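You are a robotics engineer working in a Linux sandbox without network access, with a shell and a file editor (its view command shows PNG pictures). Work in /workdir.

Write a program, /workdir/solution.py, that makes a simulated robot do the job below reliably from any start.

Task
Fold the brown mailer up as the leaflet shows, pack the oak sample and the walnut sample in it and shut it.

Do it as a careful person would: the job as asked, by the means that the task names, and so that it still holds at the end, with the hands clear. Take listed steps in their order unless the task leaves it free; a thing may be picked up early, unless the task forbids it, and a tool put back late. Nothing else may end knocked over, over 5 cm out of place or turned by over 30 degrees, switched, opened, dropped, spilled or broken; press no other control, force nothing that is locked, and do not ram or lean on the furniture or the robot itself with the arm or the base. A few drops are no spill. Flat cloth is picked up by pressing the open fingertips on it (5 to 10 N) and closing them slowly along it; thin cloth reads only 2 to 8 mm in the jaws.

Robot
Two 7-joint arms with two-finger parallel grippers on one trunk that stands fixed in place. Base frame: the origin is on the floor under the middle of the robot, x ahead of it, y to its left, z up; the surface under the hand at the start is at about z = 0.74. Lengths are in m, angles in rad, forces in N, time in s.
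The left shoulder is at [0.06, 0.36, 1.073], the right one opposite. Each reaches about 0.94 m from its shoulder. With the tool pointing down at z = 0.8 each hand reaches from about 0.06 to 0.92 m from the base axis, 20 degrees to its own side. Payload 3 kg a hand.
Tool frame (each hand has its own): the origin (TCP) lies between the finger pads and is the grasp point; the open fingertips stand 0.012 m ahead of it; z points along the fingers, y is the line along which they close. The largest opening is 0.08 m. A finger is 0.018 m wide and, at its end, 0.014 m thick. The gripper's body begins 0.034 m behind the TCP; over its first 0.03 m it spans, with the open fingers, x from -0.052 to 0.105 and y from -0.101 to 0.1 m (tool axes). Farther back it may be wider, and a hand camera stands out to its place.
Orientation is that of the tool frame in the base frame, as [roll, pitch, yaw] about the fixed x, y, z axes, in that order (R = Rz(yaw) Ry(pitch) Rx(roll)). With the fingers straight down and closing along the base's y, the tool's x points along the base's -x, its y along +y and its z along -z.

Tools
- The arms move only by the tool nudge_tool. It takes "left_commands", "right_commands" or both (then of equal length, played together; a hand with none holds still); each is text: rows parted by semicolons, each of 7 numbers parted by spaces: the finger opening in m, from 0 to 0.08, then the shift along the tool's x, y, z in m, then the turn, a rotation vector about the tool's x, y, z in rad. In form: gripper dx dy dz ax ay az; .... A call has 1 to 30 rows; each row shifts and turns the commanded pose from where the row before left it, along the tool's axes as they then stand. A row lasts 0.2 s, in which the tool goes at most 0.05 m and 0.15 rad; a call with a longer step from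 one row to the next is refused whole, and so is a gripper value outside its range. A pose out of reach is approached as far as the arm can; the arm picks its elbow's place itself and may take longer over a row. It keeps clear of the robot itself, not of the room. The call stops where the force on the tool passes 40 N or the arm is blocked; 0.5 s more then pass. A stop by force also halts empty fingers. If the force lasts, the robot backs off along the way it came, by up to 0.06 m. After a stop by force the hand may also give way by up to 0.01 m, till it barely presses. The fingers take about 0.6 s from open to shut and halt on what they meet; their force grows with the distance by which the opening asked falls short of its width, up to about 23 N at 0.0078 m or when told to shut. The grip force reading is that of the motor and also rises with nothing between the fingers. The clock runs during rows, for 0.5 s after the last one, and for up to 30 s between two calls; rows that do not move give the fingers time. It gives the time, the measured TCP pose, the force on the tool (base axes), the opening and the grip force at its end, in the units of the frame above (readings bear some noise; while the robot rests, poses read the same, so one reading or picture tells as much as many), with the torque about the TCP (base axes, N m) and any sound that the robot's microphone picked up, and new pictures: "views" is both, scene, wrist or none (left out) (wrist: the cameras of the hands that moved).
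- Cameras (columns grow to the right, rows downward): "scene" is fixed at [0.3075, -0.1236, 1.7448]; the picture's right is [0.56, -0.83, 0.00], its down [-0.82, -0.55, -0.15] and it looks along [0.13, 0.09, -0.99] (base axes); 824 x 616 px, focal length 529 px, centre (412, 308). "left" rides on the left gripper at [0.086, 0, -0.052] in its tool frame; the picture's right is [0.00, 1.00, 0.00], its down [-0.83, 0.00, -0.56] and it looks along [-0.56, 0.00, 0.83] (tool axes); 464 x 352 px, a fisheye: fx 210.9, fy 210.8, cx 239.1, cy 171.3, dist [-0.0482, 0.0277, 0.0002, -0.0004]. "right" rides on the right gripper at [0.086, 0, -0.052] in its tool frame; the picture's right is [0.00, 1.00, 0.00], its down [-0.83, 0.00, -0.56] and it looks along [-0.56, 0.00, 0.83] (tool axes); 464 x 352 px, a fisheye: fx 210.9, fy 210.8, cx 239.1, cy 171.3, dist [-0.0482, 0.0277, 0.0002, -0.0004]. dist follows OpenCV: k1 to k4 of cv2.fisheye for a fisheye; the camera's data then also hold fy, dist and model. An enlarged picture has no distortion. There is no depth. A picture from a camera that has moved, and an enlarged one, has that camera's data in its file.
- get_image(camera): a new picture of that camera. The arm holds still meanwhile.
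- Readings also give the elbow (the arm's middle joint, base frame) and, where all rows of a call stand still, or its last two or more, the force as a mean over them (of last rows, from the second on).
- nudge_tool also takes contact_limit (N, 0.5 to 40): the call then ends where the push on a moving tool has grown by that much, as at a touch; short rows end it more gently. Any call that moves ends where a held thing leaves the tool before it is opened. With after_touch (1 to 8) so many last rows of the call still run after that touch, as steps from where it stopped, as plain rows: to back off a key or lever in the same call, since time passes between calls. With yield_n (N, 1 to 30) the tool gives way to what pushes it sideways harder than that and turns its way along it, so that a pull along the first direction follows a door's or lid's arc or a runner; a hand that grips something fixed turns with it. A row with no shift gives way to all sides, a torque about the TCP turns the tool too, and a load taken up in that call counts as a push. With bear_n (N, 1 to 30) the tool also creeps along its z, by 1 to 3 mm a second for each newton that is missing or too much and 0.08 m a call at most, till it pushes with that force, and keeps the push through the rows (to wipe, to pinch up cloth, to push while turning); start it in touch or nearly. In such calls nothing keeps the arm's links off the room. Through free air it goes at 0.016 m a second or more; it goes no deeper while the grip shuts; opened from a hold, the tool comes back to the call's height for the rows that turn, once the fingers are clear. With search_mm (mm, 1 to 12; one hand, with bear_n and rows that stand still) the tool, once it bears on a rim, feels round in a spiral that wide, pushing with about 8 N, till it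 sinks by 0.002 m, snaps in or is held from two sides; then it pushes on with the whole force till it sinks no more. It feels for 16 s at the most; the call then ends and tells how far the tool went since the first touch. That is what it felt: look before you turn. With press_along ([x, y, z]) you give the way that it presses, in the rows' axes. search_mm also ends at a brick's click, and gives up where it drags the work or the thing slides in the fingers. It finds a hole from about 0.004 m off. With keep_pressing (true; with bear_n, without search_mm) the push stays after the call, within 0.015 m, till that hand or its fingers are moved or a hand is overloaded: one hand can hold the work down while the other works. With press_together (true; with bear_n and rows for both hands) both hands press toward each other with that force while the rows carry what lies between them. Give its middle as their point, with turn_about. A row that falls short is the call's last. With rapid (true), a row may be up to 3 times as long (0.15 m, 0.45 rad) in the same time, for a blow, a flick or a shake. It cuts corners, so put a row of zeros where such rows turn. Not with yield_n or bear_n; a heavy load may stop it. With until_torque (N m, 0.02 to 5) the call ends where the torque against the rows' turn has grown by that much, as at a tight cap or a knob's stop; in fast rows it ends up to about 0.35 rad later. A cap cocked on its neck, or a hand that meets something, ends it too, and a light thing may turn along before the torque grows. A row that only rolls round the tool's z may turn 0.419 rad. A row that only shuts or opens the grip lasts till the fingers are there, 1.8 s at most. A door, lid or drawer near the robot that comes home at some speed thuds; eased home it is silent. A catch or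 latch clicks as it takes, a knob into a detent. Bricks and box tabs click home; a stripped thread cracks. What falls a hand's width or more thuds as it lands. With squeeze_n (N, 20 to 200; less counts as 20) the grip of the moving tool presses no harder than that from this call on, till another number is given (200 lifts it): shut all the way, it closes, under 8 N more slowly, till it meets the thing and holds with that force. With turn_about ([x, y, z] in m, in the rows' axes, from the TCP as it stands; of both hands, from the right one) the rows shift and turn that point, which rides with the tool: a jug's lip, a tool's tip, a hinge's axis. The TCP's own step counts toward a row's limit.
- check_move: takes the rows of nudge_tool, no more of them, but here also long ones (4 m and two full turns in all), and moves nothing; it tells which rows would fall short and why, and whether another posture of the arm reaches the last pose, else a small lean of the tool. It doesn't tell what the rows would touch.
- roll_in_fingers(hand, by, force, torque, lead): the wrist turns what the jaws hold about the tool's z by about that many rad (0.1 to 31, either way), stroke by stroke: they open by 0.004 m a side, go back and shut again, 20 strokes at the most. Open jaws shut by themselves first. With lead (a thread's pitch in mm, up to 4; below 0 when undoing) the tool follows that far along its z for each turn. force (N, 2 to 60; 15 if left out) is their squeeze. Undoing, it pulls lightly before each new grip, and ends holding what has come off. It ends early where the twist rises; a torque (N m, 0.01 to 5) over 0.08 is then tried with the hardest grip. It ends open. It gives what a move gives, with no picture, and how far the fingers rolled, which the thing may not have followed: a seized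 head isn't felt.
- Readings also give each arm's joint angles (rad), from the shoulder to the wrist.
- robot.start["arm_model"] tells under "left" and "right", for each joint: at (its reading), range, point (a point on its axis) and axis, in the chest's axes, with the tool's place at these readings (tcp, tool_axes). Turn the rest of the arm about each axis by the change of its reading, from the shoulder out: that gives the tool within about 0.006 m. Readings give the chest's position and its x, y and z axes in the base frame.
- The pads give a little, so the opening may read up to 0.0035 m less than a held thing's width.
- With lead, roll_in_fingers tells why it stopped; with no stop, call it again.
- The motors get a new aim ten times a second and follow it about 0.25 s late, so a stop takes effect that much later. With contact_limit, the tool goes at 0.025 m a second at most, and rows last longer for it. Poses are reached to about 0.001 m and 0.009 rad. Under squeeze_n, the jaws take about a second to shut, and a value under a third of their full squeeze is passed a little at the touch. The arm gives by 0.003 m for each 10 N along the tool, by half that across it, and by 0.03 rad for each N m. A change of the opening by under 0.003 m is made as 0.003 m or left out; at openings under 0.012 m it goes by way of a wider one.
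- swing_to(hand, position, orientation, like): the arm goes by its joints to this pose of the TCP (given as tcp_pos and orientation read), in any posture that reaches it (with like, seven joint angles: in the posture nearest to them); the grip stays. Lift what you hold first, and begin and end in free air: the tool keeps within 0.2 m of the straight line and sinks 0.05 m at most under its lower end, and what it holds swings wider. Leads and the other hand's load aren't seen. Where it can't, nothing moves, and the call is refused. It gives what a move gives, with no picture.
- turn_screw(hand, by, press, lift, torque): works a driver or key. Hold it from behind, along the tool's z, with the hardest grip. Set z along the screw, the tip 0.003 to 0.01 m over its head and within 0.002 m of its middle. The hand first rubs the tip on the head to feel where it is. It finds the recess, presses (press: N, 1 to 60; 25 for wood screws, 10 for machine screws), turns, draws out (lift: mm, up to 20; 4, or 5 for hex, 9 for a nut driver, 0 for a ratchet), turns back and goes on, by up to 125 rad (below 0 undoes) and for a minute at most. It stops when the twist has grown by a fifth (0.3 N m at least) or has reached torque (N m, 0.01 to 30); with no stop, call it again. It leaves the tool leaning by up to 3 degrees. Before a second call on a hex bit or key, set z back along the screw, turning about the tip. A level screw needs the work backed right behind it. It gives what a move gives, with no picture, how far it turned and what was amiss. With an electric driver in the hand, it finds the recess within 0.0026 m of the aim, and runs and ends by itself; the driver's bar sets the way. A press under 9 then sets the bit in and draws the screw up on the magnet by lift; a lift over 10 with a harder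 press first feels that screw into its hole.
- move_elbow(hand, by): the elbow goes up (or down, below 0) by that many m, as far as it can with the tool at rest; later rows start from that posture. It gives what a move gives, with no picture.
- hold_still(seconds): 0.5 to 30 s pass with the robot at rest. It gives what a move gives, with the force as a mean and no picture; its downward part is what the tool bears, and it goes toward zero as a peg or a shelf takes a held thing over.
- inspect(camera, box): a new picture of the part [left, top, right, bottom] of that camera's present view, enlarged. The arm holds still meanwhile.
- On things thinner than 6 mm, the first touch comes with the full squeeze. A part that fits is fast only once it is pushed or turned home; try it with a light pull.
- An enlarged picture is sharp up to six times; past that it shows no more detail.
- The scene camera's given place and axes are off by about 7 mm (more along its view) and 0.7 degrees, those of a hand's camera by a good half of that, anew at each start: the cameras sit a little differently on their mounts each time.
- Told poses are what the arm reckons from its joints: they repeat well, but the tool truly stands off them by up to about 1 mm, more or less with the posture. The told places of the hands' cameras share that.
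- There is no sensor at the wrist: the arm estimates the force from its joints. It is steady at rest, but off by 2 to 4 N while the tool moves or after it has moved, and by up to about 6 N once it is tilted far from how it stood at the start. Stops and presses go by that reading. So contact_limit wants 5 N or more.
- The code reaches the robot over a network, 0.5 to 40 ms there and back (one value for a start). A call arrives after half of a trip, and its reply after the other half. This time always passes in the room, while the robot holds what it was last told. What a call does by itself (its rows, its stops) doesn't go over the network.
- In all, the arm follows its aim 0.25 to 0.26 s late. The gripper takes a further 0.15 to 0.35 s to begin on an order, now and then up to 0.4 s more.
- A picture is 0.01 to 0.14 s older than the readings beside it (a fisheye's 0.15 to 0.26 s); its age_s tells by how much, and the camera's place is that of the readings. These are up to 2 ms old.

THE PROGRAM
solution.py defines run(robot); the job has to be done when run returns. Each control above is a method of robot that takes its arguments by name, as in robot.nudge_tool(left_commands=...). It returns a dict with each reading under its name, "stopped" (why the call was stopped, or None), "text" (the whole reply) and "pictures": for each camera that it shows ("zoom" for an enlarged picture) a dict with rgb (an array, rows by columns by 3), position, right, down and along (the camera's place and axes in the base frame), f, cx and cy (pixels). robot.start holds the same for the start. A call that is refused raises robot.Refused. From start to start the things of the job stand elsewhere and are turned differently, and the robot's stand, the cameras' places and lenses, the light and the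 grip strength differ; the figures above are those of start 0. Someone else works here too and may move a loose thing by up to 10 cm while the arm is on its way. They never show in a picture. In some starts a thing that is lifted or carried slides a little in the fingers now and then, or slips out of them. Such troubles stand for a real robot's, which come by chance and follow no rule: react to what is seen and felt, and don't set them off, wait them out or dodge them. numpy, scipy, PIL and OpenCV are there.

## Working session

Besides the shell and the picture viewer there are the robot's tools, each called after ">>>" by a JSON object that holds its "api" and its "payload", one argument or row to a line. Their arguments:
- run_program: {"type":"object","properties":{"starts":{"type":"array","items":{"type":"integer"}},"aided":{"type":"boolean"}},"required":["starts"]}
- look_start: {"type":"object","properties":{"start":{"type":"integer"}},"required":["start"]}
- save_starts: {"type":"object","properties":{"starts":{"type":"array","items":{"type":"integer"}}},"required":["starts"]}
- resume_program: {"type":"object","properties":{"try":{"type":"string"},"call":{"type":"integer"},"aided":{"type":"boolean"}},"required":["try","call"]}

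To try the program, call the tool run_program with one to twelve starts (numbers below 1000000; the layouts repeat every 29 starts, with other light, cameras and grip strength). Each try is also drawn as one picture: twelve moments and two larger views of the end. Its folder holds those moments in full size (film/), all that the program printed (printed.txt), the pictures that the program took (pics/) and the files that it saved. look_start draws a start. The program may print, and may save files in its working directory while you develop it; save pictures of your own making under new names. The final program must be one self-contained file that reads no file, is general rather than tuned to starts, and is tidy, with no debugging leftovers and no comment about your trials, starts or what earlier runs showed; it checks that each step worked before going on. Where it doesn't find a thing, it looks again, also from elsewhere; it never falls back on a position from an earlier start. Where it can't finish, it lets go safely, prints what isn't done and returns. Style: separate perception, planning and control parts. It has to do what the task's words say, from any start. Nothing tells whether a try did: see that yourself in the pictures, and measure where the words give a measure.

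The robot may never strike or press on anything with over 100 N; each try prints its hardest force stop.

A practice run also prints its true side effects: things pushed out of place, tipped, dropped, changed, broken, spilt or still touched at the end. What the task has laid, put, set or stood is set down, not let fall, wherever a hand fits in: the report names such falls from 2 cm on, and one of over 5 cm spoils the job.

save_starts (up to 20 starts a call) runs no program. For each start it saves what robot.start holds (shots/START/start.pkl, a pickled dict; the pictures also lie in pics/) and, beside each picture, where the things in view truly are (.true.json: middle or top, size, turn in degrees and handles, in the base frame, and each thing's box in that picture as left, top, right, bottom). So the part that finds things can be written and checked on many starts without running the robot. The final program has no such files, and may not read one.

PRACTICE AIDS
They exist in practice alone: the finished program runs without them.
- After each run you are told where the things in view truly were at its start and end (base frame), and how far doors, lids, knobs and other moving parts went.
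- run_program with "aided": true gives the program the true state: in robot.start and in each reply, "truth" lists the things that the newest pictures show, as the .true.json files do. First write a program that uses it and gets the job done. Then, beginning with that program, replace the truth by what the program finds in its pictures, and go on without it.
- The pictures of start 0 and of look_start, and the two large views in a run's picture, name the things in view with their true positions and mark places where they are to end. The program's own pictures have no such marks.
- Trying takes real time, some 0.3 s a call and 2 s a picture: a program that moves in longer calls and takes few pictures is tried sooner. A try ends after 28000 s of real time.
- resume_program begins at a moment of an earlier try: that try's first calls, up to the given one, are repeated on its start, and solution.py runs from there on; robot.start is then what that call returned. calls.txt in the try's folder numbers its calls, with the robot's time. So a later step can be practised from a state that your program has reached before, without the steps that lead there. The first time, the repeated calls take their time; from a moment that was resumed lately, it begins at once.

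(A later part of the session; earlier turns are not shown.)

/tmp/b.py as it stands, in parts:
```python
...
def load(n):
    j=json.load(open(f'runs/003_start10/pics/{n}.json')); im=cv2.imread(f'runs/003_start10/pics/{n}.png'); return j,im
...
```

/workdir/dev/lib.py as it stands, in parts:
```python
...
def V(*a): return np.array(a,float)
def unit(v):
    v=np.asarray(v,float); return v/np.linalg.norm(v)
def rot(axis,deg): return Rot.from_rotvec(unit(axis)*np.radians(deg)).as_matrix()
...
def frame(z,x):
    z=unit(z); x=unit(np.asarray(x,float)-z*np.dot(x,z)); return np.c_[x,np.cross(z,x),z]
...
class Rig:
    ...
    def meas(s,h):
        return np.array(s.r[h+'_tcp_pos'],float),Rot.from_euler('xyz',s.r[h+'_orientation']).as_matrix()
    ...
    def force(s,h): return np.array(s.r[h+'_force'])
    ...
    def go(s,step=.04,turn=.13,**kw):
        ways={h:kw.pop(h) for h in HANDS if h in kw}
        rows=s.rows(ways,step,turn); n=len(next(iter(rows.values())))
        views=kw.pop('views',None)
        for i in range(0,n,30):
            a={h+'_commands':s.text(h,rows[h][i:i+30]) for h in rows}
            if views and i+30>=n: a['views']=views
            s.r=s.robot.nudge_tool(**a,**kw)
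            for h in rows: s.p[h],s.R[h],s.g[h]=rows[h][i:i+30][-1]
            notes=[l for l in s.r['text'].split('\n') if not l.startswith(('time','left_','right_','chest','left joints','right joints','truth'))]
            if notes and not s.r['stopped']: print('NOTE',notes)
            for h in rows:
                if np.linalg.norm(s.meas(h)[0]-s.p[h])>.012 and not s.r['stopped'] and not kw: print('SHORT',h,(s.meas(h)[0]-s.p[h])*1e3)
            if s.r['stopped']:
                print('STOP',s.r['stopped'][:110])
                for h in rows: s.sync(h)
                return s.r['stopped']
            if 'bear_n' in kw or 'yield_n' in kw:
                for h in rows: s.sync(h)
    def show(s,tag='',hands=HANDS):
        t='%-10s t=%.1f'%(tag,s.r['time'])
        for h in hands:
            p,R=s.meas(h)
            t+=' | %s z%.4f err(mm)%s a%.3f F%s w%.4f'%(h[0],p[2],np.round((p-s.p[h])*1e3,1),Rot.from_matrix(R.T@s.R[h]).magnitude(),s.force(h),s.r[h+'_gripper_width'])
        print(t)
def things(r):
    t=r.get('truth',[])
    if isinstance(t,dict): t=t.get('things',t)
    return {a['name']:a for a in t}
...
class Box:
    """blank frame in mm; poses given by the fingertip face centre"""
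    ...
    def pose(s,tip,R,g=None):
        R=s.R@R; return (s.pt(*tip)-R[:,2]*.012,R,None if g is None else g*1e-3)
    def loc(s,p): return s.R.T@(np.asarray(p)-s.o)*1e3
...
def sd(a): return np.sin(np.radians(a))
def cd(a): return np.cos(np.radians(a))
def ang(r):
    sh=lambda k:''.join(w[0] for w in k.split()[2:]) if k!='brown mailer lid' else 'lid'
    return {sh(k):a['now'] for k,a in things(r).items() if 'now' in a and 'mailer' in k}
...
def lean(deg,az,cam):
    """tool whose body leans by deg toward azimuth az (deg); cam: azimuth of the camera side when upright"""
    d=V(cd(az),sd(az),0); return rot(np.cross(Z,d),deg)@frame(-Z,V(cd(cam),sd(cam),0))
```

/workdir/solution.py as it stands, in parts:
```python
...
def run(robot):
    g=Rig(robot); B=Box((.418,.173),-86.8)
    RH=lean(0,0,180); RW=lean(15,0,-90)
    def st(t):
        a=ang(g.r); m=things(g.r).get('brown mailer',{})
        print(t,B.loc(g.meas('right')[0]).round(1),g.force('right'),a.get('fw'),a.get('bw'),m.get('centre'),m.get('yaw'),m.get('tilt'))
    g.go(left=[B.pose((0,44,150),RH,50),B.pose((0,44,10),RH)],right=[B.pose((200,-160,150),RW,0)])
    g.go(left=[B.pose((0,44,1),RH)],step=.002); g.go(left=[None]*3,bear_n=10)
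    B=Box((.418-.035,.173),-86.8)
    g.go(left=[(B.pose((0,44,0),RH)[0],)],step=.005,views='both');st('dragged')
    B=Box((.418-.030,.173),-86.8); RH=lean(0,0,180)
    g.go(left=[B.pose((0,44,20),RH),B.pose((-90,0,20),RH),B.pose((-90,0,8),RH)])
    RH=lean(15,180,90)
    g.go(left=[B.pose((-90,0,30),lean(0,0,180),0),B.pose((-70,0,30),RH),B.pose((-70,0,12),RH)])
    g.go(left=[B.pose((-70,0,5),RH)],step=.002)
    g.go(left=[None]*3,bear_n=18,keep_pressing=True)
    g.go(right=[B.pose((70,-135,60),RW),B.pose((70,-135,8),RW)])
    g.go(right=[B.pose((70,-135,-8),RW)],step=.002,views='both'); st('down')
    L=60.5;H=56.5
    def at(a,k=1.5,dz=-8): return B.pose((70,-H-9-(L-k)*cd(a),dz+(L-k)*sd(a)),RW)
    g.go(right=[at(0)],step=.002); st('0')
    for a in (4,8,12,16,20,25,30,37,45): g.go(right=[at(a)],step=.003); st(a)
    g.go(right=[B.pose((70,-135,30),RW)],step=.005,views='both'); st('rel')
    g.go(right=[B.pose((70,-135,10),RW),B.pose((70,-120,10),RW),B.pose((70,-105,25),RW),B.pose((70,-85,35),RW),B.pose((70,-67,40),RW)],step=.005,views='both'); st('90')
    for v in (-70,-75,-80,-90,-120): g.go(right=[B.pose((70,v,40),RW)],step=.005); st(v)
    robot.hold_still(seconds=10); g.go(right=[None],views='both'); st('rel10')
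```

>>> {"api": "run_program", "payload": {
  "starts": [10],
  "aided": true
}}

```text
start 10: the program ran to its end; ended at 53 s after 29 calls; force stops 0; side effects: mailer is still touched; picture: runs/013_start10/film.png
truly, at the start (base frame, m): brown mailer middle [0.418, 0.173, 0.741], turned -87.0 degrees; oak sample middle [0.544, -0.087, 0.748], turned -79.0 degrees; brown mailer inside top [0.422, 0.173, 0.743], turned -87.0 degrees; walnut sample middle [0.442, -0.185, 0.748], turned 109.0 degrees; brown mailer left back ear middle [0.497, 0.292, 0.741], turned to 0.0 degrees (shut 90.0, open 0.0); brown mailer left lid wing middle [0.585, 0.287, 0.741], turned to 0.0 degrees (shut 90.0, open 0.0); brown mailer left outer wall middle [0.411, 0.297, 0.741], turned to -0.0 degrees (shut 90.0, open 0.0); brown mailer left wall top middle [0.409, 0.331, 0.741], turned to 0.0 degrees (shut 90.0, open 0.0); brown mailer back wall middle [0.505, 0.178, 0.741], turned to -0.0 degrees (shut 90.0, open 0.0); brown mailer lid middle [0.59, 0.182, 0.741], turned to -0.0 degrees (shut 90.0, open 0.0); brown mailer left inner wall middle [0.408, 0.364, 0.741], turned to 0.0 degrees (shut 90.0, open 0.0); end bracket middle [0.525, -0.338, 0.757], turned 5.0 degrees; brown mailer tuck flap middle [0.672, 0.187, 0.741], turned to -0.0 degrees (shut 90.0, open 0.0); brown mailer left front ear middle [0.326, 0.283, 0.741], turned to -0.0 degrees (shut 90.0, open 0.0); brown mailer right inner wall middle [0.429, -0.018, 0.741], turned to 0.0 degrees (shut 90.0, open 0.0); red sanding drum middle [0.543, 0.543, 0.75], turned 90.0 degrees
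truly, at the end (base frame, m): brown mailer middle [0.393, 0.171, 0.741], turned -87.0 degrees; oak sample middle [0.544, -0.087, 0.748], turned -79.0 degrees; brown mailer inside top [0.397, 0.171, 0.743], turned -87.0 degrees; walnut sample middle [0.442, -0.185, 0.748], turned 109.0 degrees; brown mailer left outer wall middle [0.386, 0.295, 0.742], turned to 0.0 degrees (shut 90.0, open 0.0); brown mailer right front ear middle [0.314, 0.051, 0.742], turned to 0.0 degrees (shut 90.0, open 0.0); brown mailer left wall top middle [0.384, 0.329, 0.742], turned to -0.0 degrees (shut 90.0, open 0.0); brown mailer left front ear middle [0.301, 0.281, 0.742], turned to 0.0 degrees (shut 90.0, open 0.0); brown mailer front wall middle [0.306, 0.166, 0.742], turned to 0.0 degrees (shut 90.0, open 0.0); brown mailer left back ear middle [0.472, 0.29, 0.742], turned to 0.0 degrees (shut 90.0, open 0.0); brown mailer left inner wall middle [0.382, 0.362, 0.742], turned to -0.0 degrees (shut 90.0, open 0.0); brown mailer back wall middle [0.48, 0.176, 0.741], turned to -0.0 degrees (shut 90.0, open 0.0); brown mailer right outer wall middle [0.4, 0.047, 0.742], turned to 0.0 degrees (shut 90.0, open 0.0); brown mailer right wall top middle [0.402, 0.013, 0.742], turned to -0.0 degrees (shut 90.0, open 0.0); brown mailer right inner wall middle [0.404, -0.02, 0.742], turned to -0.0 degrees (shut 90.0, open 0.0); brown mailer left lid wing middle [0.56, 0.285, 0.742], turned to 0.0 degrees (shut 90.0, open 0.0)
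truly, parts that move: brown mailer left back ear turns from 90 (shut) to 0 (open) degrees: 0 at the start, 0 to 0 on the way, 0 at the end; brown mailer left lid wing turns from 90 (shut) to 0 (open) degrees: 0 at the start, 0 to 0 on the way, 0 at the end; brown mailer left outer wall turns from 90 (shut) to 0 (open) degrees: -0 at the start, -0 to -0 on the way, 0 at the end; brown mailer left wall top turns from 90 (shut) to 0 (open) degrees: 0 at the start, 0 to 0 on the way, -0 at the end; brown mailer back wall turns from 90 (shut) to 0 (open) degrees: -0 at the start, -0 to -0 on the way, -0 at the end; brown mailer lid turns from 90 (shut) to 0 (open) degrees: -0 at the start, -0 to -0 on the way, -0 at the end; brown mailer left inner wall turns from 90 (shut) to 0 (open) degrees: 0 at the start, 0 to 0 on the way, -0 at the end; brown mailer tuck flap turns from 90 (shut) to 0 (open) degrees: -0 at the start, -0 to -0 on the way, -0 at the end
dragged [ 205.6 -125.5  161.6] [1.3 0.3 0.3] 0.0 -0.0 [0.393, 0.171, 0.741] -87.0 0
down [  73.7 -135.3    3.6] [ 0.8 -0.4  1.6] 0.0 -0.0 [0.393, 0.171, 0.741] -87.0 0
0 [  73.5 -124.7    4.2] [0.4 0.1 1.2] 0.0 -0.0 [0.393, 0.171, 0.741] -87.0 0
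4 [  73.7 -125.1    8.1] [-0.4  1.3  1.6] 0.0 -0.0 [0.393, 0.171, 0.741] -87.0 0
8 [  73.9 -124.1   11.8] [-0.6 -0.2  1.2] 0.0 -0.0 [0.393, 0.171, 0.741] -87.0 0
12 [  73.9 -122.9   16.2] [0.1 0.  0.3] 0.0 -0.0 [0.393, 0.171, 0.741] -87.0 0
16 [  74.  -122.2   20.2] [-0.1  0.7  0.7] 0.0 -0.0 [0.393, 0.171, 0.741] -87.0 0
20 [  73.2 -121.3   24.2] [0.6 0.2 0.2] 0.0 -0.0 [0.393, 0.171, 0.741] -87.0 0
25 [  73.7 -119.3   28.4] [ 1.1  0.3 -0.5] 0.0 -0.0 [0.393, 0.171, 0.741] -87.0 0
30 [  73.7 -117.    33.2] [0.7 0.6 0. ] 0.0 -0.0 [0.393, 0.171, 0.741] -87.0 0
37 [  74.  -113.    39.6] [ 2.   0.4 -0.4] 0.0 -0.0 [0.393, 0.171, 0.741] -87.0 0
45 [  73.7 -107.3   45.9] [ 0.6  0.1 -0.1] 0.0 -0.0 [0.393, 0.171, 0.741] -87.0 0
rel [  74.3 -135.4   41.9] [ 1.4 -0.2  0.9] 0.0 -0.0 [0.393, 0.171, 0.741] -87.0 0
90 [ 73.6 -67.1  51.4] [0.3 0.3 0.2] 0.0 -0.0 [0.393, 0.171, 0.741] -87.0 0
-70 [ 74.  -69.7  51.5] [ 1.  -0.4  0.9] 0.0 -0.0 [0.393, 0.171, 0.741] -87.0 0
-75 [ 74.4 -75.6  51.8] [0.4 0.5 0.8] 0.0 -0.0 [0.393, 0.171, 0.741] -87.0 0
-80 [ 74.3 -79.9  51.7] [ 0.8  0.  -0.5] 0.0 -0.0 [0.393, 0.171, 0.741] -87.0 0
-90 [ 73.9 -90.   52. ] [ 0.4 -0.1 -0.1] 0.0 -0.0 [0.393, 0.171, 0.741] -87.0 0
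-120 [  74.1 -119.7   51.8] [0.7 0.3 1.1] 0.0 -0.0 [0.393, 0.171, 0.741] -87.0 0
rel10 [  74.1 -119.6   51.7] [0.9 0.4 1.1] 0.0 -0.0 [0.393, 0.171, 0.741] -87.0 0
```

```bash
cd /workdir; cat >> dev/lib.py <<'E'
PIV={'front wall':(0,-56.5),'back wall':(0,56.5),'left outer wall':(-93.3,0),'right outer wall':(93.3,0)}
FLAT={'lid':(0,117.5),'tuck flap':(0,227.1),'left wall top':(-154.3,0),'right wall top':(154.3,0),'left inner wall':(-161.1,0),'right inner wall':(161.1,0),
 'left back ear':(-89.8,87.8),'right back ear':(89.8,87.8),'left front ear':(-89.8,-87.8),'right front ear':(89.8,-87.8),'left lid wing':(-82,170.8),'right lid wing':(82,170.8)}
def true_box(r):
    T=things(r); m=T['brown mailer']; a=[(0,0)]; b=[m['centre'][:2]]
    for k,p in {**PIV,**FLAT}.items():
        t=T.get('brown mailer '+k)
        if t and (k in PIV or t['pivot'][2]<.7425): a.append(p); b.append(t['pivot'][:2])
    a=np.array(a)*1e-3; b=np.array(b)
    if len(a)<3: return Box(m['centre'],m['yaw'])
    A=a-a.mean(0); Bm=b-b.mean(0)
    yaw=np.degrees(np.arctan2((A[:,0]*Bm[:,1]-A[:,1]*Bm[:,0]).sum(),(A*Bm).sum()))
    return Box(b.mean(0)-rot(Z,yaw)[:2,:2]@a.mean(0),yaw)
E
python3 - <<'E'
s=open('solution.py').read()
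s=s.replace("B=Box((.418-.030,.173),-86.8); RH=lean(0,0,180)","B=true_box(g.r); RH=lean(0,0,180)")
s=s.replace("    g.go(right=[at(0)],step=.002); st('0')","    B=true_box(g.r); g.go(right=[at(0)],step=.002); st('0')")
open('solution.py','w').write(s)
E
```

```text
(no output)
```

>>> {"api": "run_program", "payload": {
  "starts": [10],
  "aided": true
}}

```text
start 10: the program ran to its end; ended at 53 s after 29 calls; force stops 1, the hardest at 40 N; side effects: mailer is still touched; picture: runs/014_start10/film.png
truly, at the start (base frame, m): brown mailer middle [0.418, 0.173, 0.741], turned -87.0 degrees; oak sample middle [0.544, -0.087, 0.748], turned -79.0 degrees; brown mailer inside top [0.422, 0.173, 0.743], turned -87.0 degrees; walnut sample middle [0.442, -0.185, 0.748], turned 109.0 degrees; brown mailer left back ear middle [0.497, 0.292, 0.741], turned to 0.0 degrees (shut 90.0, open 0.0); brown mailer left lid wing middle [0.585, 0.287, 0.741], turned to 0.0 degrees (shut 90.0, open 0.0); brown mailer left outer wall middle [0.411, 0.297, 0.741], turned to -0.0 degrees (shut 90.0, open 0.0); brown mailer left wall top middle [0.409, 0.331, 0.741], turned to 0.0 degrees (shut 90.0, open 0.0); brown mailer back wall middle [0.505, 0.178, 0.741], turned to -0.0 degrees (shut 90.0, open 0.0); brown mailer lid middle [0.59, 0.182, 0.741], turned to -0.0 degrees (shut 90.0, open 0.0); brown mailer left inner wall middle [0.408, 0.364, 0.741], turned to 0.0 degrees (shut 90.0, open 0.0); end bracket middle [0.525, -0.338, 0.757], turned 5.0 degrees; brown mailer tuck flap middle [0.672, 0.187, 0.741], turned to -0.0 degrees (shut 90.0, open 0.0); brown mailer left front ear middle [0.326, 0.283, 0.741], turned to -0.0 degrees (shut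 90.0, open 0.0); brown mailer right inner wall middle [0.429, -0.018, 0.741], turned to 0.0 degrees (shut 90.0, open 0.0); red sanding drum middle [0.543, 0.543, 0.75], turned 90.0 degrees
truly, at the end (base frame, m): brown mailer middle [0.4, 0.174, 0.741], turned -83.0 degrees; oak sample middle [0.544, -0.087, 0.748], turned -79.0 degrees; brown mailer inside top [0.404, 0.174, 0.743], turned -83.0 degrees; walnut sample middle [0.442, -0.185, 0.748], turned 109.0 degrees; brown mailer left outer wall middle [0.385, 0.297, 0.742], turned to 0.3 degrees (shut 90.0, open 0.0); brown mailer right front ear middle [0.33, 0.049, 0.742], turned to 0.3 degrees (shut 90.0, open 0.0); brown mailer left wall top middle [0.38, 0.33, 0.742], turned to 0.1 degrees (shut 90.0, open 0.0); brown mailer front wall middle [0.314, 0.163, 0.742], turned to 0.1 degrees (shut 90.0, open 0.0); brown mailer left front ear middle [0.301, 0.277, 0.742], turned to 1.1 degrees (shut 90.0, open 0.0); brown mailer left back ear middle [0.471, 0.299, 0.742], turned to 0.7 degrees (shut 90.0, open 0.0); brown mailer back wall middle [0.487, 0.185, 0.742], turned to 0.0 degrees (shut 90.0, open 0.0); brown mailer left inner wall middle [0.376, 0.363, 0.742], turned to 0.0 degrees (shut 90.0, open 0.0); brown mailer right outer wall middle [0.416, 0.051, 0.742], turned to 0.1 degrees (shut 90.0, open 0.0); brown mailer right wall top middle [0.42, 0.017, 0.742], turned to -0.1 degrees (shut 90.0, open 0.0); brown mailer left lid wing middle [0.559, 0.299, 0.742], turned to 1.2 degrees (shut 90.0, open 0.0); brown mailer lid middle [0.571, 0.196, 0.742], turned to 0.0 degrees (shut 90.0, open 0.0)
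truly, parts that move: brown mailer left back ear turns from 90 (shut) to 0 (open) degrees: 0 at the start, 0 to 5 on the way, 0.7 at the end; brown mailer left lid wing turns from 90 (shut) to 0 (open) degrees: 0 at the start, 0 to 2.9 on the way, 1.2 at the end; brown mailer left outer wall turns from 90 (shut) to 0 (open) degrees: -0 at the start, -0 to 5.4 on the way, 0.3 at the end; brown mailer left wall top turns from 90 (shut) to 0 (open) degrees: 0 at the start, 0 to 0.1 on the way, 0.1 at the end; brown mailer back wall turns from 90 (shut) to 0 (open) degrees: -0 at the start, -0 to 0.7 on the way, 0 at the end; brown mailer lid turns from 90 (shut) to 0 (open) degrees: -0 at the start, -0 to -0 on the way, 0 at the end; brown mailer left inner wall turns from 90 (shut) to 0 (open) degrees: 0 at the start, 0 to 0 on the way, 0 at the end; brown mailer tuck flap turns from 90 (shut) to 0 (open) degrees: -0 at the start, -0 to -0 on the way, -0 at the end
dragged [ 205.6 -125.5  161.6] [1.3 0.3 0.3] 0.0 -0.0 [0.393, 0.171, 0.741] -87.0 0
down [  73.9 -135.7    3.7] [0.8 0.3 1.9] 0.0 -0.0 [0.393, 0.171, 0.741] -87.0 0
0 [  73.8 -126.6    4.2] [-2.4  0.2  2.9] 0.0 0.0 [0.393, 0.171, 0.741] -87.0 0
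4 [  73.7 -125.7    7.9] [-2.9  0.8  1.1] 1.1 0.0 [0.394, 0.171, 0.741] -86.0 0
8 [  73.5 -124.9   12.4] [-2.8  0.   0.5] 2.8 0.0 [0.394, 0.171, 0.741] -86.0 0
12 [  73.6 -123.9   16.6] [-1.1  0.3 -0.9] 1.4 0.0 [0.395, 0.171, 0.741] -86.0 0
16 [  74.  -123.4   19.9] [-1.8  0.5 -0.8] 4.3 0.0 [0.395, 0.171, 0.742] -86.0 0
20 [  74.2 -122.4   23.7] [-1.6 -0.5 -1.1] 5.9 -0.0 [0.395, 0.171, 0.743] -86.0 1
25 [  74.6 -120.7   27.9] [-2.5 -1.6 -1.6] 7.3 0.0 [0.396, 0.171, 0.744] -85.0 2
30 [  74.9 -118.    32.6] [-3.2 -1.5 -1.2] 8.3 0.1 [0.397, 0.172, 0.746] -85.0 3
37 [  75.6 -114.8   37.7] [-3.5 -4.2 -0.8] 10.3 0.3 [0.399, 0.172, 0.748] -84.0 4
45 [  76.4 -110.2   44.1] [-6.  -5.2 -1.4] 11.7 0.7 [0.401, 0.173, 0.75] -83.0 5
STOP stopped in row 3 (left hand): the force on the tool passed its limit at 40 N (the readings are from after the 
rel [  75.6 -110.9   44.7] [ 1.7 -0.3  0.3] 0.1 0.0 [0.4, 0.176, 0.741] -83.0 0
NOTE ['stops so far: 1, the hardest at 40 N']
90 [ 72.8 -66.3  50.9] [0.2 0.  0.3] 0.1 0.0 [0.4, 0.174, 0.741] -83.0 0
NOTE ['stops so far: 1, the hardest at 40 N']
-70 [ 72.9 -69.7  51.2] [ 1.2 -0.5  0.8] 0.1 0.0 [0.4, 0.174, 0.741] -83.0 0
NOTE ['stops so far: 1, the hardest at 40 N']
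-75 [ 73.  -74.6  50.9] [0.5 0.5 0.9] 0.1 0.0 [0.4, 0.174, 0.741] -83.0 0
NOTE ['stops so far: 1, the hardest at 40 N']
-80 [ 73.4 -79.6  51. ] [ 1.3 -0.3  0.1] 0.1 0.0 [0.4, 0.174, 0.741] -83.0 0
NOTE ['stops so far: 1, the hardest at 40 N']
-90 [ 73.  -89.   51.4] [ 1.  -0.1  0.1] 0.1 0.0 [0.4, 0.174, 0.741] -83.0 0
NOTE ['stops so far: 1, the hardest at 40 N']
-120 [  72.5 -120.2   51.5] [1.  0.  1.5] 0.1 0.0 [0.4, 0.174, 0.741] -83.0 0
NOTE ['stops so far: 1, the hardest at 40 N']
rel10 [  72.6 -120.    51.3] [1.  0.3 1.5] 0.1 0.0 [0.4, 0.174, 0.741] -83.0 0
```

```bash
cd /workdir; sed -i "s/'right joints','truth'/'right joints','truth','stops so'/" dev/lib.py; cat > solution.py <<'E'
import sys; sys.path.insert(0,'/workdir/dev')
from lib import *
def run(robot):
    g=Rig(robot); B=true_box(robot.start)
    RL=lean(0,0,180); RR=lean(35,0,180)
    def st(t):
        a=ang(g.r); m=things(g.r).get('brown mailer',{})
        print(t,B.loc(g.meas('left')[0]).round(1),g.force('left'),a.get('lfe'),a.get('fw'),m.get('centre'),m.get('yaw'),m.get('tilt'))
    v=-81
    g.go(left=[B.pose((-160,v,100),RL,0),B.pose((-160,v,10),RL)],right=[B.pose((50,v,150),lean(0,0,-90),0),B.pose((-30,v,20),RR)])
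    g.go(left=[B.pose((-158,v,0.3),RL)],right=[B.pose((-30,v,8),RR)],step=.002)
    g.go(right=[None]*3,bear_n=18,press_along=list(g.R['right'].T@-Z),keep_pressing=True,views='both'); g.show(); B=true_box(g.r)
    L=51.8;H=89.8
    def at(a,k=2.5,dz=0.): return B.pose((-H-9-(L-k)*cd(a),v,dz+(L-k)*sd(a)),RL)
    g.go(left=[at(0)],step=.002); st('0')
    g.go(left=[at(a) for a in (4,8,12,16,20,25,30)]); st(30)
    g.go(left=[at(a) for a in (37,45,52,60)]); st(60)
    g.go(left=[B.pose((-160,v,40),RL)],step=.005,views='both'); st('rel')
    g.go(left=[B.pose((-160,v,5),RL),B.pose((-145,v,5),RL),B.pose((-125,v,20),RL),B.pose((-100,v,32),RL)],step=.005,views='both'); st('90')
    for u in (-104,-110,-120,-150): g.go(left=[B.pose((u,v,32),RL)],step=.005); st(u)
    g.go(left=[B.pose((-125,v,20),RL),B.pose((-100,v,32),RL),B.pose((-80,v,32),RL)],step=.005,views='both'); st('120')
    for u in (-85,-90,-100,-130): g.go(left=[B.pose((u,v,32),RL)],step=.005); st(u)
    robot.hold_still(seconds=10); g.go(left=[None],views='both'); st('rel10')
E
```

```text
(no output)
```

>>> {"api": "run_program", "payload": {
  "starts": [10],
  "aided": true
}}

```text
start 10: the program ran to its end; ended at 41 s after 19 calls; force stops 0; side effects: none; picture: runs/015_start10/film.png
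truly, at the start (base frame, m): brown mailer middle [0.418, 0.173, 0.741], turned -87.0 degrees; oak sample middle [0.544, -0.087, 0.748], turned -79.0 degrees; brown mailer inside top [0.422, 0.173, 0.743], turned -87.0 degrees; walnut sample middle [0.442, -0.185, 0.748], turned 109.0 degrees; brown mailer left back ear middle [0.497, 0.292, 0.741], turned to 0.0 degrees (shut 90.0, open 0.0); brown mailer left lid wing middle [0.585, 0.287, 0.741], turned to 0.0 degrees (shut 90.0, open 0.0); brown mailer left outer wall middle [0.411, 0.297, 0.741], turned to -0.0 degrees (shut 90.0, open 0.0); brown mailer left wall top middle [0.409, 0.331, 0.741], turned to 0.0 degrees (shut 90.0, open 0.0); brown mailer back wall middle [0.505, 0.178, 0.741], turned to -0.0 degrees (shut 90.0, open 0.0); brown mailer lid middle [0.59, 0.182, 0.741], turned to -0.0 degrees (shut 90.0, open 0.0); brown mailer left inner wall middle [0.408, 0.364, 0.741], turned to 0.0 degrees (shut 90.0, open 0.0); end bracket middle [0.525, -0.338, 0.757], turned 5.0 degrees; brown mailer tuck flap middle [0.672, 0.187, 0.741], turned to -0.0 degrees (shut 90.0, open 0.0); brown mailer left front ear middle [0.326, 0.283, 0.741], turned to -0.0 degrees (shut 90.0, open 0.0); brown mailer right inner wall middle [0.429, -0.018, 0.741], turned to 0.0 degrees (shut 90.0, open 0.0); red sanding drum middle [0.543, 0.543, 0.75], turned 90.0 degrees
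truly, at the end (base frame, m): brown mailer middle [0.418, 0.173, 0.741], turned -87.0 degrees; oak sample middle [0.544, -0.087, 0.748], turned -79.0 degrees; brown mailer inside top [0.422, 0.173, 0.743], turned -87.0 degrees; walnut sample middle [0.442, -0.185, 0.748], turned 109.0 degrees; brown mailer front wall middle [0.332, 0.168, 0.741], turned to 0.0 degrees (shut 90.0, open 0.0); brown mailer left front ear middle [0.326, 0.283, 0.741], turned to -0.0 degrees (shut 90.0, open 0.0); brown mailer right front ear middle [0.339, 0.053, 0.741], turned to -0.0 degrees (shut 90.0, open 0.0); brown mailer right outer wall middle [0.425, 0.049, 0.741], turned to -0.0 degrees (shut 90.0, open 0.0); brown mailer left outer wall middle [0.411, 0.297, 0.741], turned to -0.0 degrees (shut 90.0, open 0.0); brown mailer left wall top middle [0.409, 0.331, 0.741], turned to 0.0 degrees (shut 90.0, open 0.0); brown mailer left inner wall middle [0.408, 0.364, 0.741], turned to 0.0 degrees (shut 90.0, open 0.0); brown mailer right wall top middle [0.427, 0.015, 0.741], turned to 0.0 degrees (shut 90.0, open 0.0); brown mailer back wall middle [0.505, 0.178, 0.741], turned to -0.0 degrees (shut 90.0, open 0.0); brown mailer right inner wall middle [0.429, -0.018, 0.741], turned to 0.0 degrees (shut 90.0, open 0.0); brown mailer right back ear middle [0.51, 0.063, 0.741], turned to 0.0 degrees (shut 90.0, open 0.0); brown mailer left back ear middle [0.497, 0.292, 0.741], turned to 0.0 degrees (shut 90.0, open 0.0)
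truly, parts that move: brown mailer left back ear turns from 90 (shut) to 0 (open) degrees: 0 at the start, 0 to 0 on the way, 0 at the end; brown mailer left lid wing turns from 90 (shut) to 0 (open) degrees: 0 at the start, 0 to 0 on the way, 0 at the end; brown mailer left outer wall turns from 90 (shut) to 0 (open) degrees: -0 at the start, -0 to -0 on the way, -0 at the end; brown mailer left wall top turns from 90 (shut) to 0 (open) degrees: 0 at the start, 0 to 0 on the way, 0 at the end; brown mailer back wall turns from 90 (shut) to 0 (open) degrees: -0 at the start, -0 to -0 on the way, -0 at the end; brown mailer lid turns from 90 (shut) to 0 (open) degrees: -0 at the start, -0 to -0 on the way, -0 at the end; brown mailer left inner wall turns from 90 (shut) to 0 (open) degrees: 0 at the start, 0 to 0 on the way, 0 at the end; brown mailer tuck flap turns from 90 (shut) to 0 (open) degrees: -0 at the start, -0 to -0 on the way, -0 at the end
NOTE ["left hand out of reach, approached as far as the arm can: row 12 (row 12: the arm would meet the robot's body; short by 0.014 m and 0.07 rad)"]
SHORT left [ 9.2689 -0.9006 99.    ]
SHORT right [  3.5065 -73.3158 131.9702]
SHORT left [ 9.5613 -0.9035 99.2   ]
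SHORT right [  9.9065 -72.7158 134.3702]
           t=6.4 | l z0.8519 err(mm)[ 9.6 -0.8 99.3] a0.075 F[-2.3  0.4  2. ] w0.0000 | r z0.8786 err(mm)[0. 0. 0.] a0.000 F[0.9 0.  0.7] w0.0000
SHORT left [10.3254 -1.0853 98.6   ]
0 [-146.5  -70.7  110.6] [-1.9  0.7  2.1] -0.0 0.0 [0.418, 0.173, 0.741] -87.0 0
SHORT left [10.4652 -0.6902 99.55  ]
30 [-140.2  -70.6  136.2] [-1.9 -0.8  0.7] -0.0 0.0 [0.418, 0.173, 0.741] -87.0 0
SHORT left [12.0811 -0.972  98.8049]
60 [-121.8  -69.   153.5] [-2.1  0.4  1.1] -0.0 0.0 [0.418, 0.173, 0.741] -87.0 0
SHORT left [ 9.2744 -0.0676 99.    ]
rel [-159.4  -71.7  151. ] [-1.  -0.6  2.1] -0.0 0.0 [0.418, 0.173, 0.741] -87.0 0
SHORT left [13.2023  0.9431 98.7   ]
90 [-100.2  -67.8  142.7] [-0.4  7.4 -0.1] -0.0 0.0 [0.418, 0.173, 0.741] -87.0 0
SHORT left [13.3204 -0.1509 98.6   ]
-104 [-103.1  -67.7  142.6] [-0.8  3.1  1.6] -0.0 0.0 [0.418, 0.173, 0.741] -87.0 0
SHORT left [12.5476 -0.442  99.1   ]
-110 [-108.9  -68.5  143.1] [0.  0.5 1.5] -0.0 0.0 [0.418, 0.173, 0.741] -87.0 0
SHORT left [11.593  -1.0271 98.9   ]
-120 [-118.3  -69.5  142.9] [0.4 0.7 1.3] -0.0 0.0 [0.418, 0.173, 0.741] -87.0 0
SHORT left [10.129  -0.7825 99.1   ]
-150 [-148.7  -70.9  143.1] [-2.5  0.4  1.9] -0.0 0.0 [0.418, 0.173, 0.741] -87.0 0
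SHORT left [14.5115  7.8134 97.8   ]
120 [-87.  -66.1 141.8] [-1.3 34.4  0.5] -0.0 0.0 [0.418, 0.173, 0.741] -87.0 0
SHORT left [14.3842  5.3208 97.5   ]
-85 [-89.5 -66.3 141.5] [-1.4 27.5  0.2] -0.0 0.0 [0.418, 0.173, 0.741] -87.0 0
SHORT left [13.9569  3.4283 98.2   ]
-90 [-92.7 -66.9 142.2] [-1.  20.3 -1.2] -0.0 0.0 [0.418, 0.173, 0.741] -87.0 0
SHORT left [13.7023  0.2431 98.9   ]
-100 [-99.5 -67.3 142.9] [-0.3  7.4 -0.8] -0.0 0.0 [0.418, 0.173, 0.741] -87.0 0
SHORT left [11.7383 -1.0122 99.3   ]
-130 [-128.3  -69.3  143.3] [-2.9 -0.3  0.3] -0.0 0.0 [0.418, 0.173, 0.741] -87.0 0
SHORT left [11.5383 -1.1122 99.3   ]
rel10 [-128.3  -69.5  143.3] [-2.7 -0.5  0.4] -0.0 0.0 [0.418, 0.173, 0.741] -87.0 0
```

```bash
cd /workdir; python3 - <<'E'
s=open('dev/lib.py').read()
s=s.replace("""            if notes and not s.r['stopped']: print('NOTE',notes)""","""            if notes and not s.r['stopped']: print('NOTE',notes)
            if any('out of reach' in l for l in notes): raise SystemExit""")
open('dev/lib.py','w').write(s)
s=open('solution.py').read()
s=s.replace("v=-81","v=81").replace("'lfe'","'lbe'").replace("'fw'","'bw'")
open('solution.py','w').write(s)
E
```

```text
(no output)
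```

>>> {"api": "run_program", "payload": {
  "starts": [10],
  "aided": true
}}

```text
start 10: the program ran to its end; ended at 45 s after 19 calls; force stops 1, the hardest at 48 N; side effects: mailer back is still touched; picture: runs/016_start10/film.png
truly, at the start (base frame, m): brown mailer middle [0.418, 0.173, 0.741], turned -87.0 degrees; oak sample middle [0.544, -0.087, 0.748], turned -79.0 degrees; brown mailer inside top [0.422, 0.173, 0.743], turned -87.0 degrees; walnut sample middle [0.442, -0.185, 0.748], turned 109.0 degrees; brown mailer left back ear middle [0.497, 0.292, 0.741], turned to 0.0 degrees (shut 90.0, open 0.0); brown mailer left lid wing middle [0.585, 0.287, 0.741], turned to 0.0 degrees (shut 90.0, open 0.0); brown mailer left outer wall middle [0.411, 0.297, 0.741], turned to -0.0 degrees (shut 90.0, open 0.0); brown mailer left wall top middle [0.409, 0.331, 0.741], turned to 0.0 degrees (shut 90.0, open 0.0); brown mailer back wall middle [0.505, 0.178, 0.741], turned to -0.0 degrees (shut 90.0, open 0.0); brown mailer lid middle [0.59, 0.182, 0.741], turned to -0.0 degrees (shut 90.0, open 0.0); brown mailer left inner wall middle [0.408, 0.364, 0.741], turned to 0.0 degrees (shut 90.0, open 0.0); end bracket middle [0.525, -0.338, 0.757], turned 5.0 degrees; brown mailer tuck flap middle [0.672, 0.187, 0.741], turned to -0.0 degrees (shut 90.0, open 0.0); brown mailer left front ear middle [0.326, 0.283, 0.741], turned to -0.0 degrees (shut 90.0, open 0.0); brown mailer right inner wall middle [0.429, -0.018, 0.741], turned to 0.0 degrees (shut 90.0, open 0.0); red sanding drum middle [0.543, 0.543, 0.75], turned 90.0 degrees
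truly, at the end (base frame, m): brown mailer middle [0.424, 0.165, 0.741], turned -87.0 degrees; brown mailer inside top [0.428, 0.165, 0.743], turned -87.0 degrees; walnut sample middle [0.442, -0.185, 0.748], turned 109.0 degrees; brown mailer back wall middle [0.511, 0.169, 0.741], turned to -0.0 degrees (shut 90.0, open 0.0); brown mailer left back ear middle [0.505, 0.284, 0.742], turned to 0.7 degrees (shut 90.0, open 0.0); brown mailer left outer wall middle [0.419, 0.289, 0.741], turned to 0.0 degrees (shut 90.0, open 0.0); brown mailer left wall top middle [0.417, 0.323, 0.741], turned to -0.0 degrees (shut 90.0, open 0.0); brown mailer lid middle [0.597, 0.173, 0.741], turned to 0.0 degrees (shut 90.0, open 0.0); brown mailer left inner wall middle [0.415, 0.356, 0.741], turned to 0.0 degrees (shut 90.0, open 0.0); brown mailer left lid wing middle [0.592, 0.277, 0.742], turned to 0.0 degrees (shut 90.0, open 0.0); brown mailer right back ear middle [0.515, 0.054, 0.742], turned to 0.0 degrees (shut 90.0, open 0.0); brown mailer right lid wing middle [0.602, 0.069, 0.742], turned to 0.0 degrees (shut 90.0, open 0.0); brown mailer left front ear middle [0.333, 0.276, 0.742], turned to 0.0 degrees (shut 90.0, open 0.0); brown mailer right outer wall middle [0.43, 0.041, 0.742], turned to 0.0 degrees (shut 90.0, open 0.0); brown mailer tuck flap middle [0.678, 0.177, 0.742], turned to 0.0 degrees (shut 90.0, open 0.0); brown mailer front wall middle [0.338, 0.161, 0.742], turned to 0.0 degrees (shut 90.0, open 0.0)
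truly, parts that move: brown mailer left back ear turns from 90 (shut) to 0 (open) degrees: 0 at the start, 0 to 0.7 on the way, 0.7 at the end; brown mailer left lid wing turns from 90 (shut) to 0 (open) degrees: 0 at the start, 0 to 0 on the way, 0 at the end; brown mailer left outer wall turns from 90 (shut) to 0 (open) degrees: -0 at the start, -0 to -0 on the way, 0 at the end; brown mailer left wall top turns from 90 (shut) to 0 (open) degrees: 0 at the start, 0 to 0 on the way, -0 at the end; brown mailer back wall turns from 90 (shut) to 0 (open) degrees: -0 at the start, -0 to -0 on the way, -0 at the end; brown mailer lid turns from 90 (shut) to 0 (open) degrees: -0 at the start, -0 to -0 on the way, 0 at the end; brown mailer left inner wall turns from 90 (shut) to 0 (open) degrees: 0 at the start, 0 to 0 on the way, 0 at the end; brown mailer tuck flap turns from 90 (shut) to 0 (open) degrees: -0 at the start, -0 to -0 on the way, 0 at the end
           t=8.4 | l z0.7532 err(mm)[-0.6 -0.3  0.6] a0.004 F[-0.9  0.   1.6] w0.0000 | r z0.7577 err(mm)[0. 0. 0.] a0.000 F[-1.7 -3.1 18.4] w0.0000
0 [-151.    80.1   12.3] [-2.4  8.1  1.7] 0.0 -0.0 [0.419, 0.173, 0.742] -87.0 0
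30 [-141.2   80.8   36.9] [-2.4  1.   0.1] 0.7 -0.0 [0.419, 0.173, 0.742] -87.0 0
60 [-123.9   80.1   54.8] [-1.1  1.3  0. ] 0.7 -0.0 [0.419, 0.173, 0.742] -87.0 0
rel [-160.    80.1   52.6] [-1.1 -1.6  1.2] 0.7 -0.0 [0.419, 0.173, 0.742] -87.0 0
90 [-108.3   81.4   39. ] [  3.4  26.7 -13.1] 0.7 -0.0 [0.422, 0.171, 0.742] -87.0 0
-104 [-110.4   81.1   39.9] [ 2.7 21.2 -9.3] 0.7 -0.0 [0.422, 0.171, 0.742] -87.0 0
-110 [-114.7   80.6   41.5] [ 0.1 14.5 -5. ] 0.7 -0.0 [0.422, 0.172, 0.742] -87.0 0
-120 [-120.3   80.5   44.3] [-2.5  2.8  1.1] 0.7 0.0 [0.422, 0.172, 0.742] -87.0 0
-150 [-150.3   81.    44.5] [-0.5 -0.9  1.8] 0.7 0.0 [0.421, 0.172, 0.742] -87.0 0
STOP stopped in row 16 (right hand): the force on the tool passed its limit at 48 N (the readings are from after th
120 [-101.1   81.6   38. ] [-0.8  2.3  1.3] 0.7 -0.0 [0.423, 0.167, 0.742] -87.0 0
-85 [-90.7  84.2  43.4] [ 1.5 19.6 -0.2] 0.7 -0.0 [0.425, 0.165, 0.742] -87.0 0
-90 [-93.7  83.1  43.2] [ 1.9 16.9  0.5] 0.7 -0.0 [0.425, 0.165, 0.742] -87.0 0
-100 [-100.3   81.7   42.6] [0.2 5.2 0.2] 0.7 -0.0 [0.425, 0.165, 0.742] -87.0 0
-130 [-128.4   80.9   44.8] [-0.8  0.5  2.4] 0.7 -0.0 [0.424, 0.165, 0.742] -87.0 0
rel10 [-128.4   81.    44.9] [-0.9  0.5  2.5] 0.7 -0.0 [0.424, 0.165, 0.741] -87.0 0
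```

```bash
cd /workdir; cat > solution.py <<'E'
import sys,pickle; sys.path.insert(0,'/workdir/dev')
from lib import *
def run(robot):
    g=Rig(robot); sc=robot.start['pictures']['scene']
    C=np.array(sc['position'])
    g.go(left=[(V(.45,.62,1.05),)])
    p=V(.48,-.02,1.0); d=unit(C-p); out=[]
    def shot(R,w):
        g.go(right=[(p,R,w)]); g.go(right=[None]*3)
        q=p-R[:,2]*.09-C; u=sc['cx']+sc['f']*(q@sc['right'])/(q@sc['along']); v=sc['cy']+sc['f']*(q@sc['down'])/(q@sc['along'])
        r=robot.inspect(camera='scene',box=[int(u-150),int(v-112),int(u+150),int(v+112)])
        out.append((g.meas('right'),r['pictures']['zoom'])); print(g.r['right_joint angles'])
    g.go(right=[(p,lean(0,0,180))]); g.go(right=[(p,lean(60,-90,180))])
    z=unit(Y-d*d[1])
    shot(frame(z,np.cross(z,d)*np.sign(-np.cross(z,d)[0])),0.)
    shot(frame(z,d),0.)
    shot(frame(z,d),0.08)
    pickle.dump(out,open('hand.pkl','wb'))
E
```

```text
(no output)
```

>>> {"api": "run_program", "payload": {
  "starts": [10]
}}

```text
start 10: the program ran to its end; ended at 17 s after 12 calls; force stops 0; side effects: none; picture: runs/017_start10/film.png
truly, at the start (base frame, m): brown mailer middle [0.418, 0.173, 0.741], turned -87.0 degrees; oak sample middle [0.544, -0.087, 0.748], turned -79.0 degrees; brown mailer inside top [0.422, 0.173, 0.743], turned -87.0 degrees; walnut sample middle [0.442, -0.185, 0.748], turned 109.0 degrees; brown mailer left back ear middle [0.497, 0.292, 0.741], turned to 0.0 degrees (shut 90.0, open 0.0); brown mailer left lid wing middle [0.585, 0.287, 0.741], turned to 0.0 degrees (shut 90.0, open 0.0); brown mailer left outer wall middle [0.411, 0.297, 0.741], turned to -0.0 degrees (shut 90.0, open 0.0); brown mailer left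 wall top middle [0.409, 0.331, 0.741], turned to 0.0 degrees (shut 90.0, open 0.0); brown mailer back wall middle [0.505, 0.178, 0.741], turned to -0.0 degrees (shut 90.0, open 0.0); brown mailer lid middle [0.59, 0.182, 0.741], turned to -0.0 degrees (shut 90.0, open 0.0); brown mailer left inner wall middle [0.408, 0.364, 0.741], turned to 0.0 degrees (shut 90.0, open 0.0); end bracket middle [0.525, -0.338, 0.757], turned 5.0 degrees; brown mailer tuck flap middle [0.672, 0.187, 0.741], turned to -0.0 degrees (shut 90.0, open 0.0); brown mailer left front ear middle [0.326, 0.283, 0.741], turned to -0.0 degrees (shut 90.0, open 0.0); brown mailer right inner wall middle [0.429, -0.018, 0.741], turned to 0.0 degrees (shut 90.0, open 0.0); red sanding drum middle [0.543, 0.543, 0.75], turned 90.0 degrees
truly, at the end (base frame, m): brown mailer middle [0.418, 0.173, 0.741], turned -87.0 degrees; oak sample middle [0.544, -0.087, 0.748], turned -79.0 degrees; brown mailer inside top [0.422, 0.173, 0.743], turned -87.0 degrees; walnut sample middle [0.442, -0.185, 0.748], turned 109.0 degrees; brown mailer right inner wall middle [0.429, -0.018, 0.741], turned to 0.0 degrees (shut 90.0, open 0.0); brown mailer right wall top middle [0.427, 0.015, 0.741], turned to 0.0 degrees (shut 90.0, open 0.0); brown mailer right back ear middle [0.51, 0.063, 0.741], turned to 0.0 degrees (shut 90.0, open 0.0); brown mailer right outer wall middle [0.425, 0.049, 0.741], turned to -0.0 degrees (shut 90.0, open 0.0); brown mailer right lid wing middle [0.597, 0.078, 0.741], turned to 0.0 degrees (shut 90.0, open 0.0); brown mailer right front ear middle [0.339, 0.053, 0.741], turned to -0.0 degrees (shut 90.0, open 0.0); blue sanding drum middle [0.54, 0.643, 0.75], turned 90.0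 degrees; red sanding drum middle [0.543, 0.543, 0.75], turned 90.0 degrees; brown mailer back wall middle [0.505, 0.178, 0.741], turned to -0.0 degrees (shut 90.0, open 0.0); brown mailer lid middle [0.59, 0.182, 0.741], turned to -0.0 degrees (shut 90.0, open 0.0); green polishing drum middle [0.628, 0.583, 0.749], turned 90.0 degrees; brown mailer front wall middle [0.332, 0.168, 0.741], turned to 0.0 degrees (shut 90.0, open 0.0)
truly, parts that move: brown mailer left back ear turns from 90 (shut) to 0 (open) degrees: 0 at the start, 0 to 0 on the way, 0 at the end; brown mailer left lid wing turns from 90 (shut) to 0 (open) degrees: 0 at the start, 0 to 0 on the way, 0 at the end; brown mailer left outer wall turns from 90 (shut) to 0 (open) degrees: -0 at the start, -0 to -0 on the way, -0 at the end; brown mailer left wall top turns from 90 (shut) to 0 (open) degrees: 0 at the start, 0 to 0 on the way, 0 at the end; brown mailer back wall turns from 90 (shut) to 0 (open) degrees: -0 at the start, -0 to -0 on the way, -0 at the end; brown mailer lid turns from 90 (shut) to 0 (open) degrees: -0 at the start, -0 to -0 on the way, -0 at the end; brown mailer left inner wall turns from 90 (shut) to 0 (open) degrees: 0 at the start, 0 to 0 on the way, 0 at the end; brown mailer tuck flap turns from 90 (shut) to 0 (open) degrees: -0 at the start, -0 to -0 on the way, -0 at the end
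[0.225, 0.143, 0.136, 2.456, 1.873, 1.306, -1.491]
[0.194, 0.143, 0.168, 2.452, 1.861, 1.299, 0.084]
[0.194, 0.143, 0.168, 2.452, 1.861, 1.299, 0.084]
```

```bash
cd /workdir; f=$(find . -name hand.pkl | head -1); echo $f; cat > /tmp/h.py <<E
import pickle,numpy as np,cv2
out=pickle.load(open('$f','rb')); ims=[]
for i,((p,R),j) in enumerate(out):
    a=R[:,0] if i==0 else R[:,1]; S=.0004
    zz,aa=np.meshgrid(np.arange(-.24,.04,S),np.arange(.13,-.13,-S))
    P=p+zz[...,None]*R[:,2]+aa[...,None]*a
    d=P-j['position']; z=d@j['along']
    im=cv2.remap(np.array(j['rgb']),(j['cx']+j['f']*(d@j['right'])/z).astype('f4'),(j['cy']+j['f']*(d@j['down'])/z).astype('f4'),cv2.INTER_CUBIC)[...,::-1].copy()
    ov=im.copy()
    for k in range(-240,41,20):
        x=int((k/1e3+.24)/S); cv2.line(ov,(x,0),(x,650),(255,0,0),1); cv2.putText(im,str(k),(x,10),0,.35,(0,255,255)); cv2.putText(ov,str(k),(x,10),0,.35,(0,255,255))
    for k in range(-120,121,20):
        y=int((.13-k/1e3)/S); cv2.line(ov,(0,y),(700,y),(255,0,0),1); cv2.putText(im,str(k),(670,y),0,.35,(0,255,255)); cv2.putText(ov,str(k),(670,y),0,.35,(0,255,255))
    ims.append(cv2.addWeighted(im,.65,ov,.35,0))
cv2.imwrite('/tmp/m.png',np.hstack(ims[:2]))
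E
python3 /tmp/h.py
```

```text
./runs/017_start10/hand.pkl
```

View /tmp/m.png

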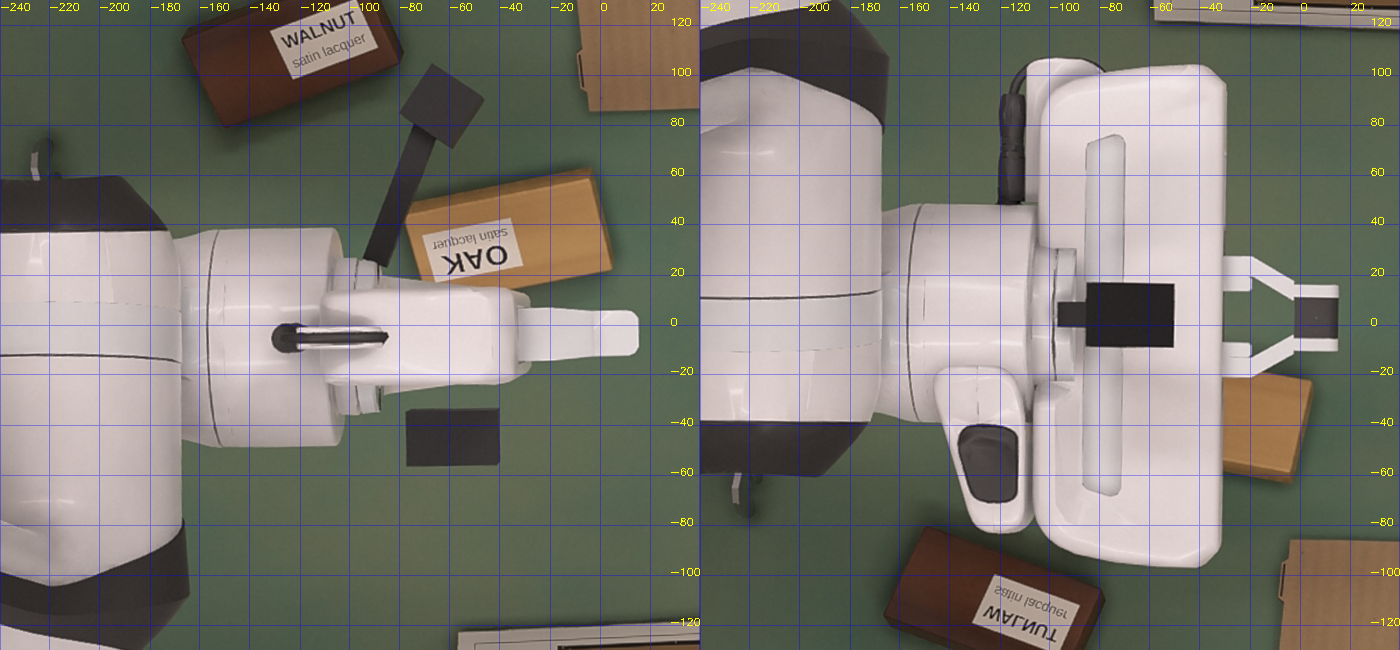

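```bash
cd /workdir; cat > solution.py <<'E'
import sys; sys.path.insert(0,'/workdir/dev')
from lib import *
def run(robot):
    g=Rig(robot); B=true_box(robot.start)
    RL=lean(0,0,180)
    def st(t,h='right'):
        a=ang(g.r); k=[a.get(h[0]+n,np.nan) for n in ('ow','wt','iw')]; c=np.radians(np.cumsum(k))
        print(t,(B.loc(g.meas(h)[0])+R[:,2]*12+out*40).round(1),g.force(h),k,'tip %.1f %.1f'%(93.3+np.cos(c)@[61,6.8,57.7],np.sin(c)@[61,6.8,57.7]))
    R=lean(2.4,0,-90)
    out=R[:,1]*np.sign(R[0,1])
    def pad(u,z): return B.pose(V(u,0,z)-out*40,R,80)
    g.go(left=[B.pose((-60,0,100),RL,0),B.pose((-60,0,10),RL)],right=[pad(226,100),pad(226,10)])
    g.go(left=[B.pose((-60,0,1),RL)],right=[pad(226,.4)],step=.002); g.go(left=[None]*3,bear_n=25,keep_pressing=True,views='both'); g.show()
    B=true_box(g.r)
    L=70;H=218.8-L; k=2.5
    for a in (0,4,8,12,16,20,25,30,36,42,50,60):
        g.go(right=[pad(H+(L-k)*cd(a),.4+(L-k)*sd(a))],step=.004); st(a)
        N=g.force('right')[1]*-1
        k+=np.clip((5.5-N)/4,-1,1.5)
    g.go(right=[pad(230,60)],views='both'); st('rel')
E
```

```text
(no output)
```

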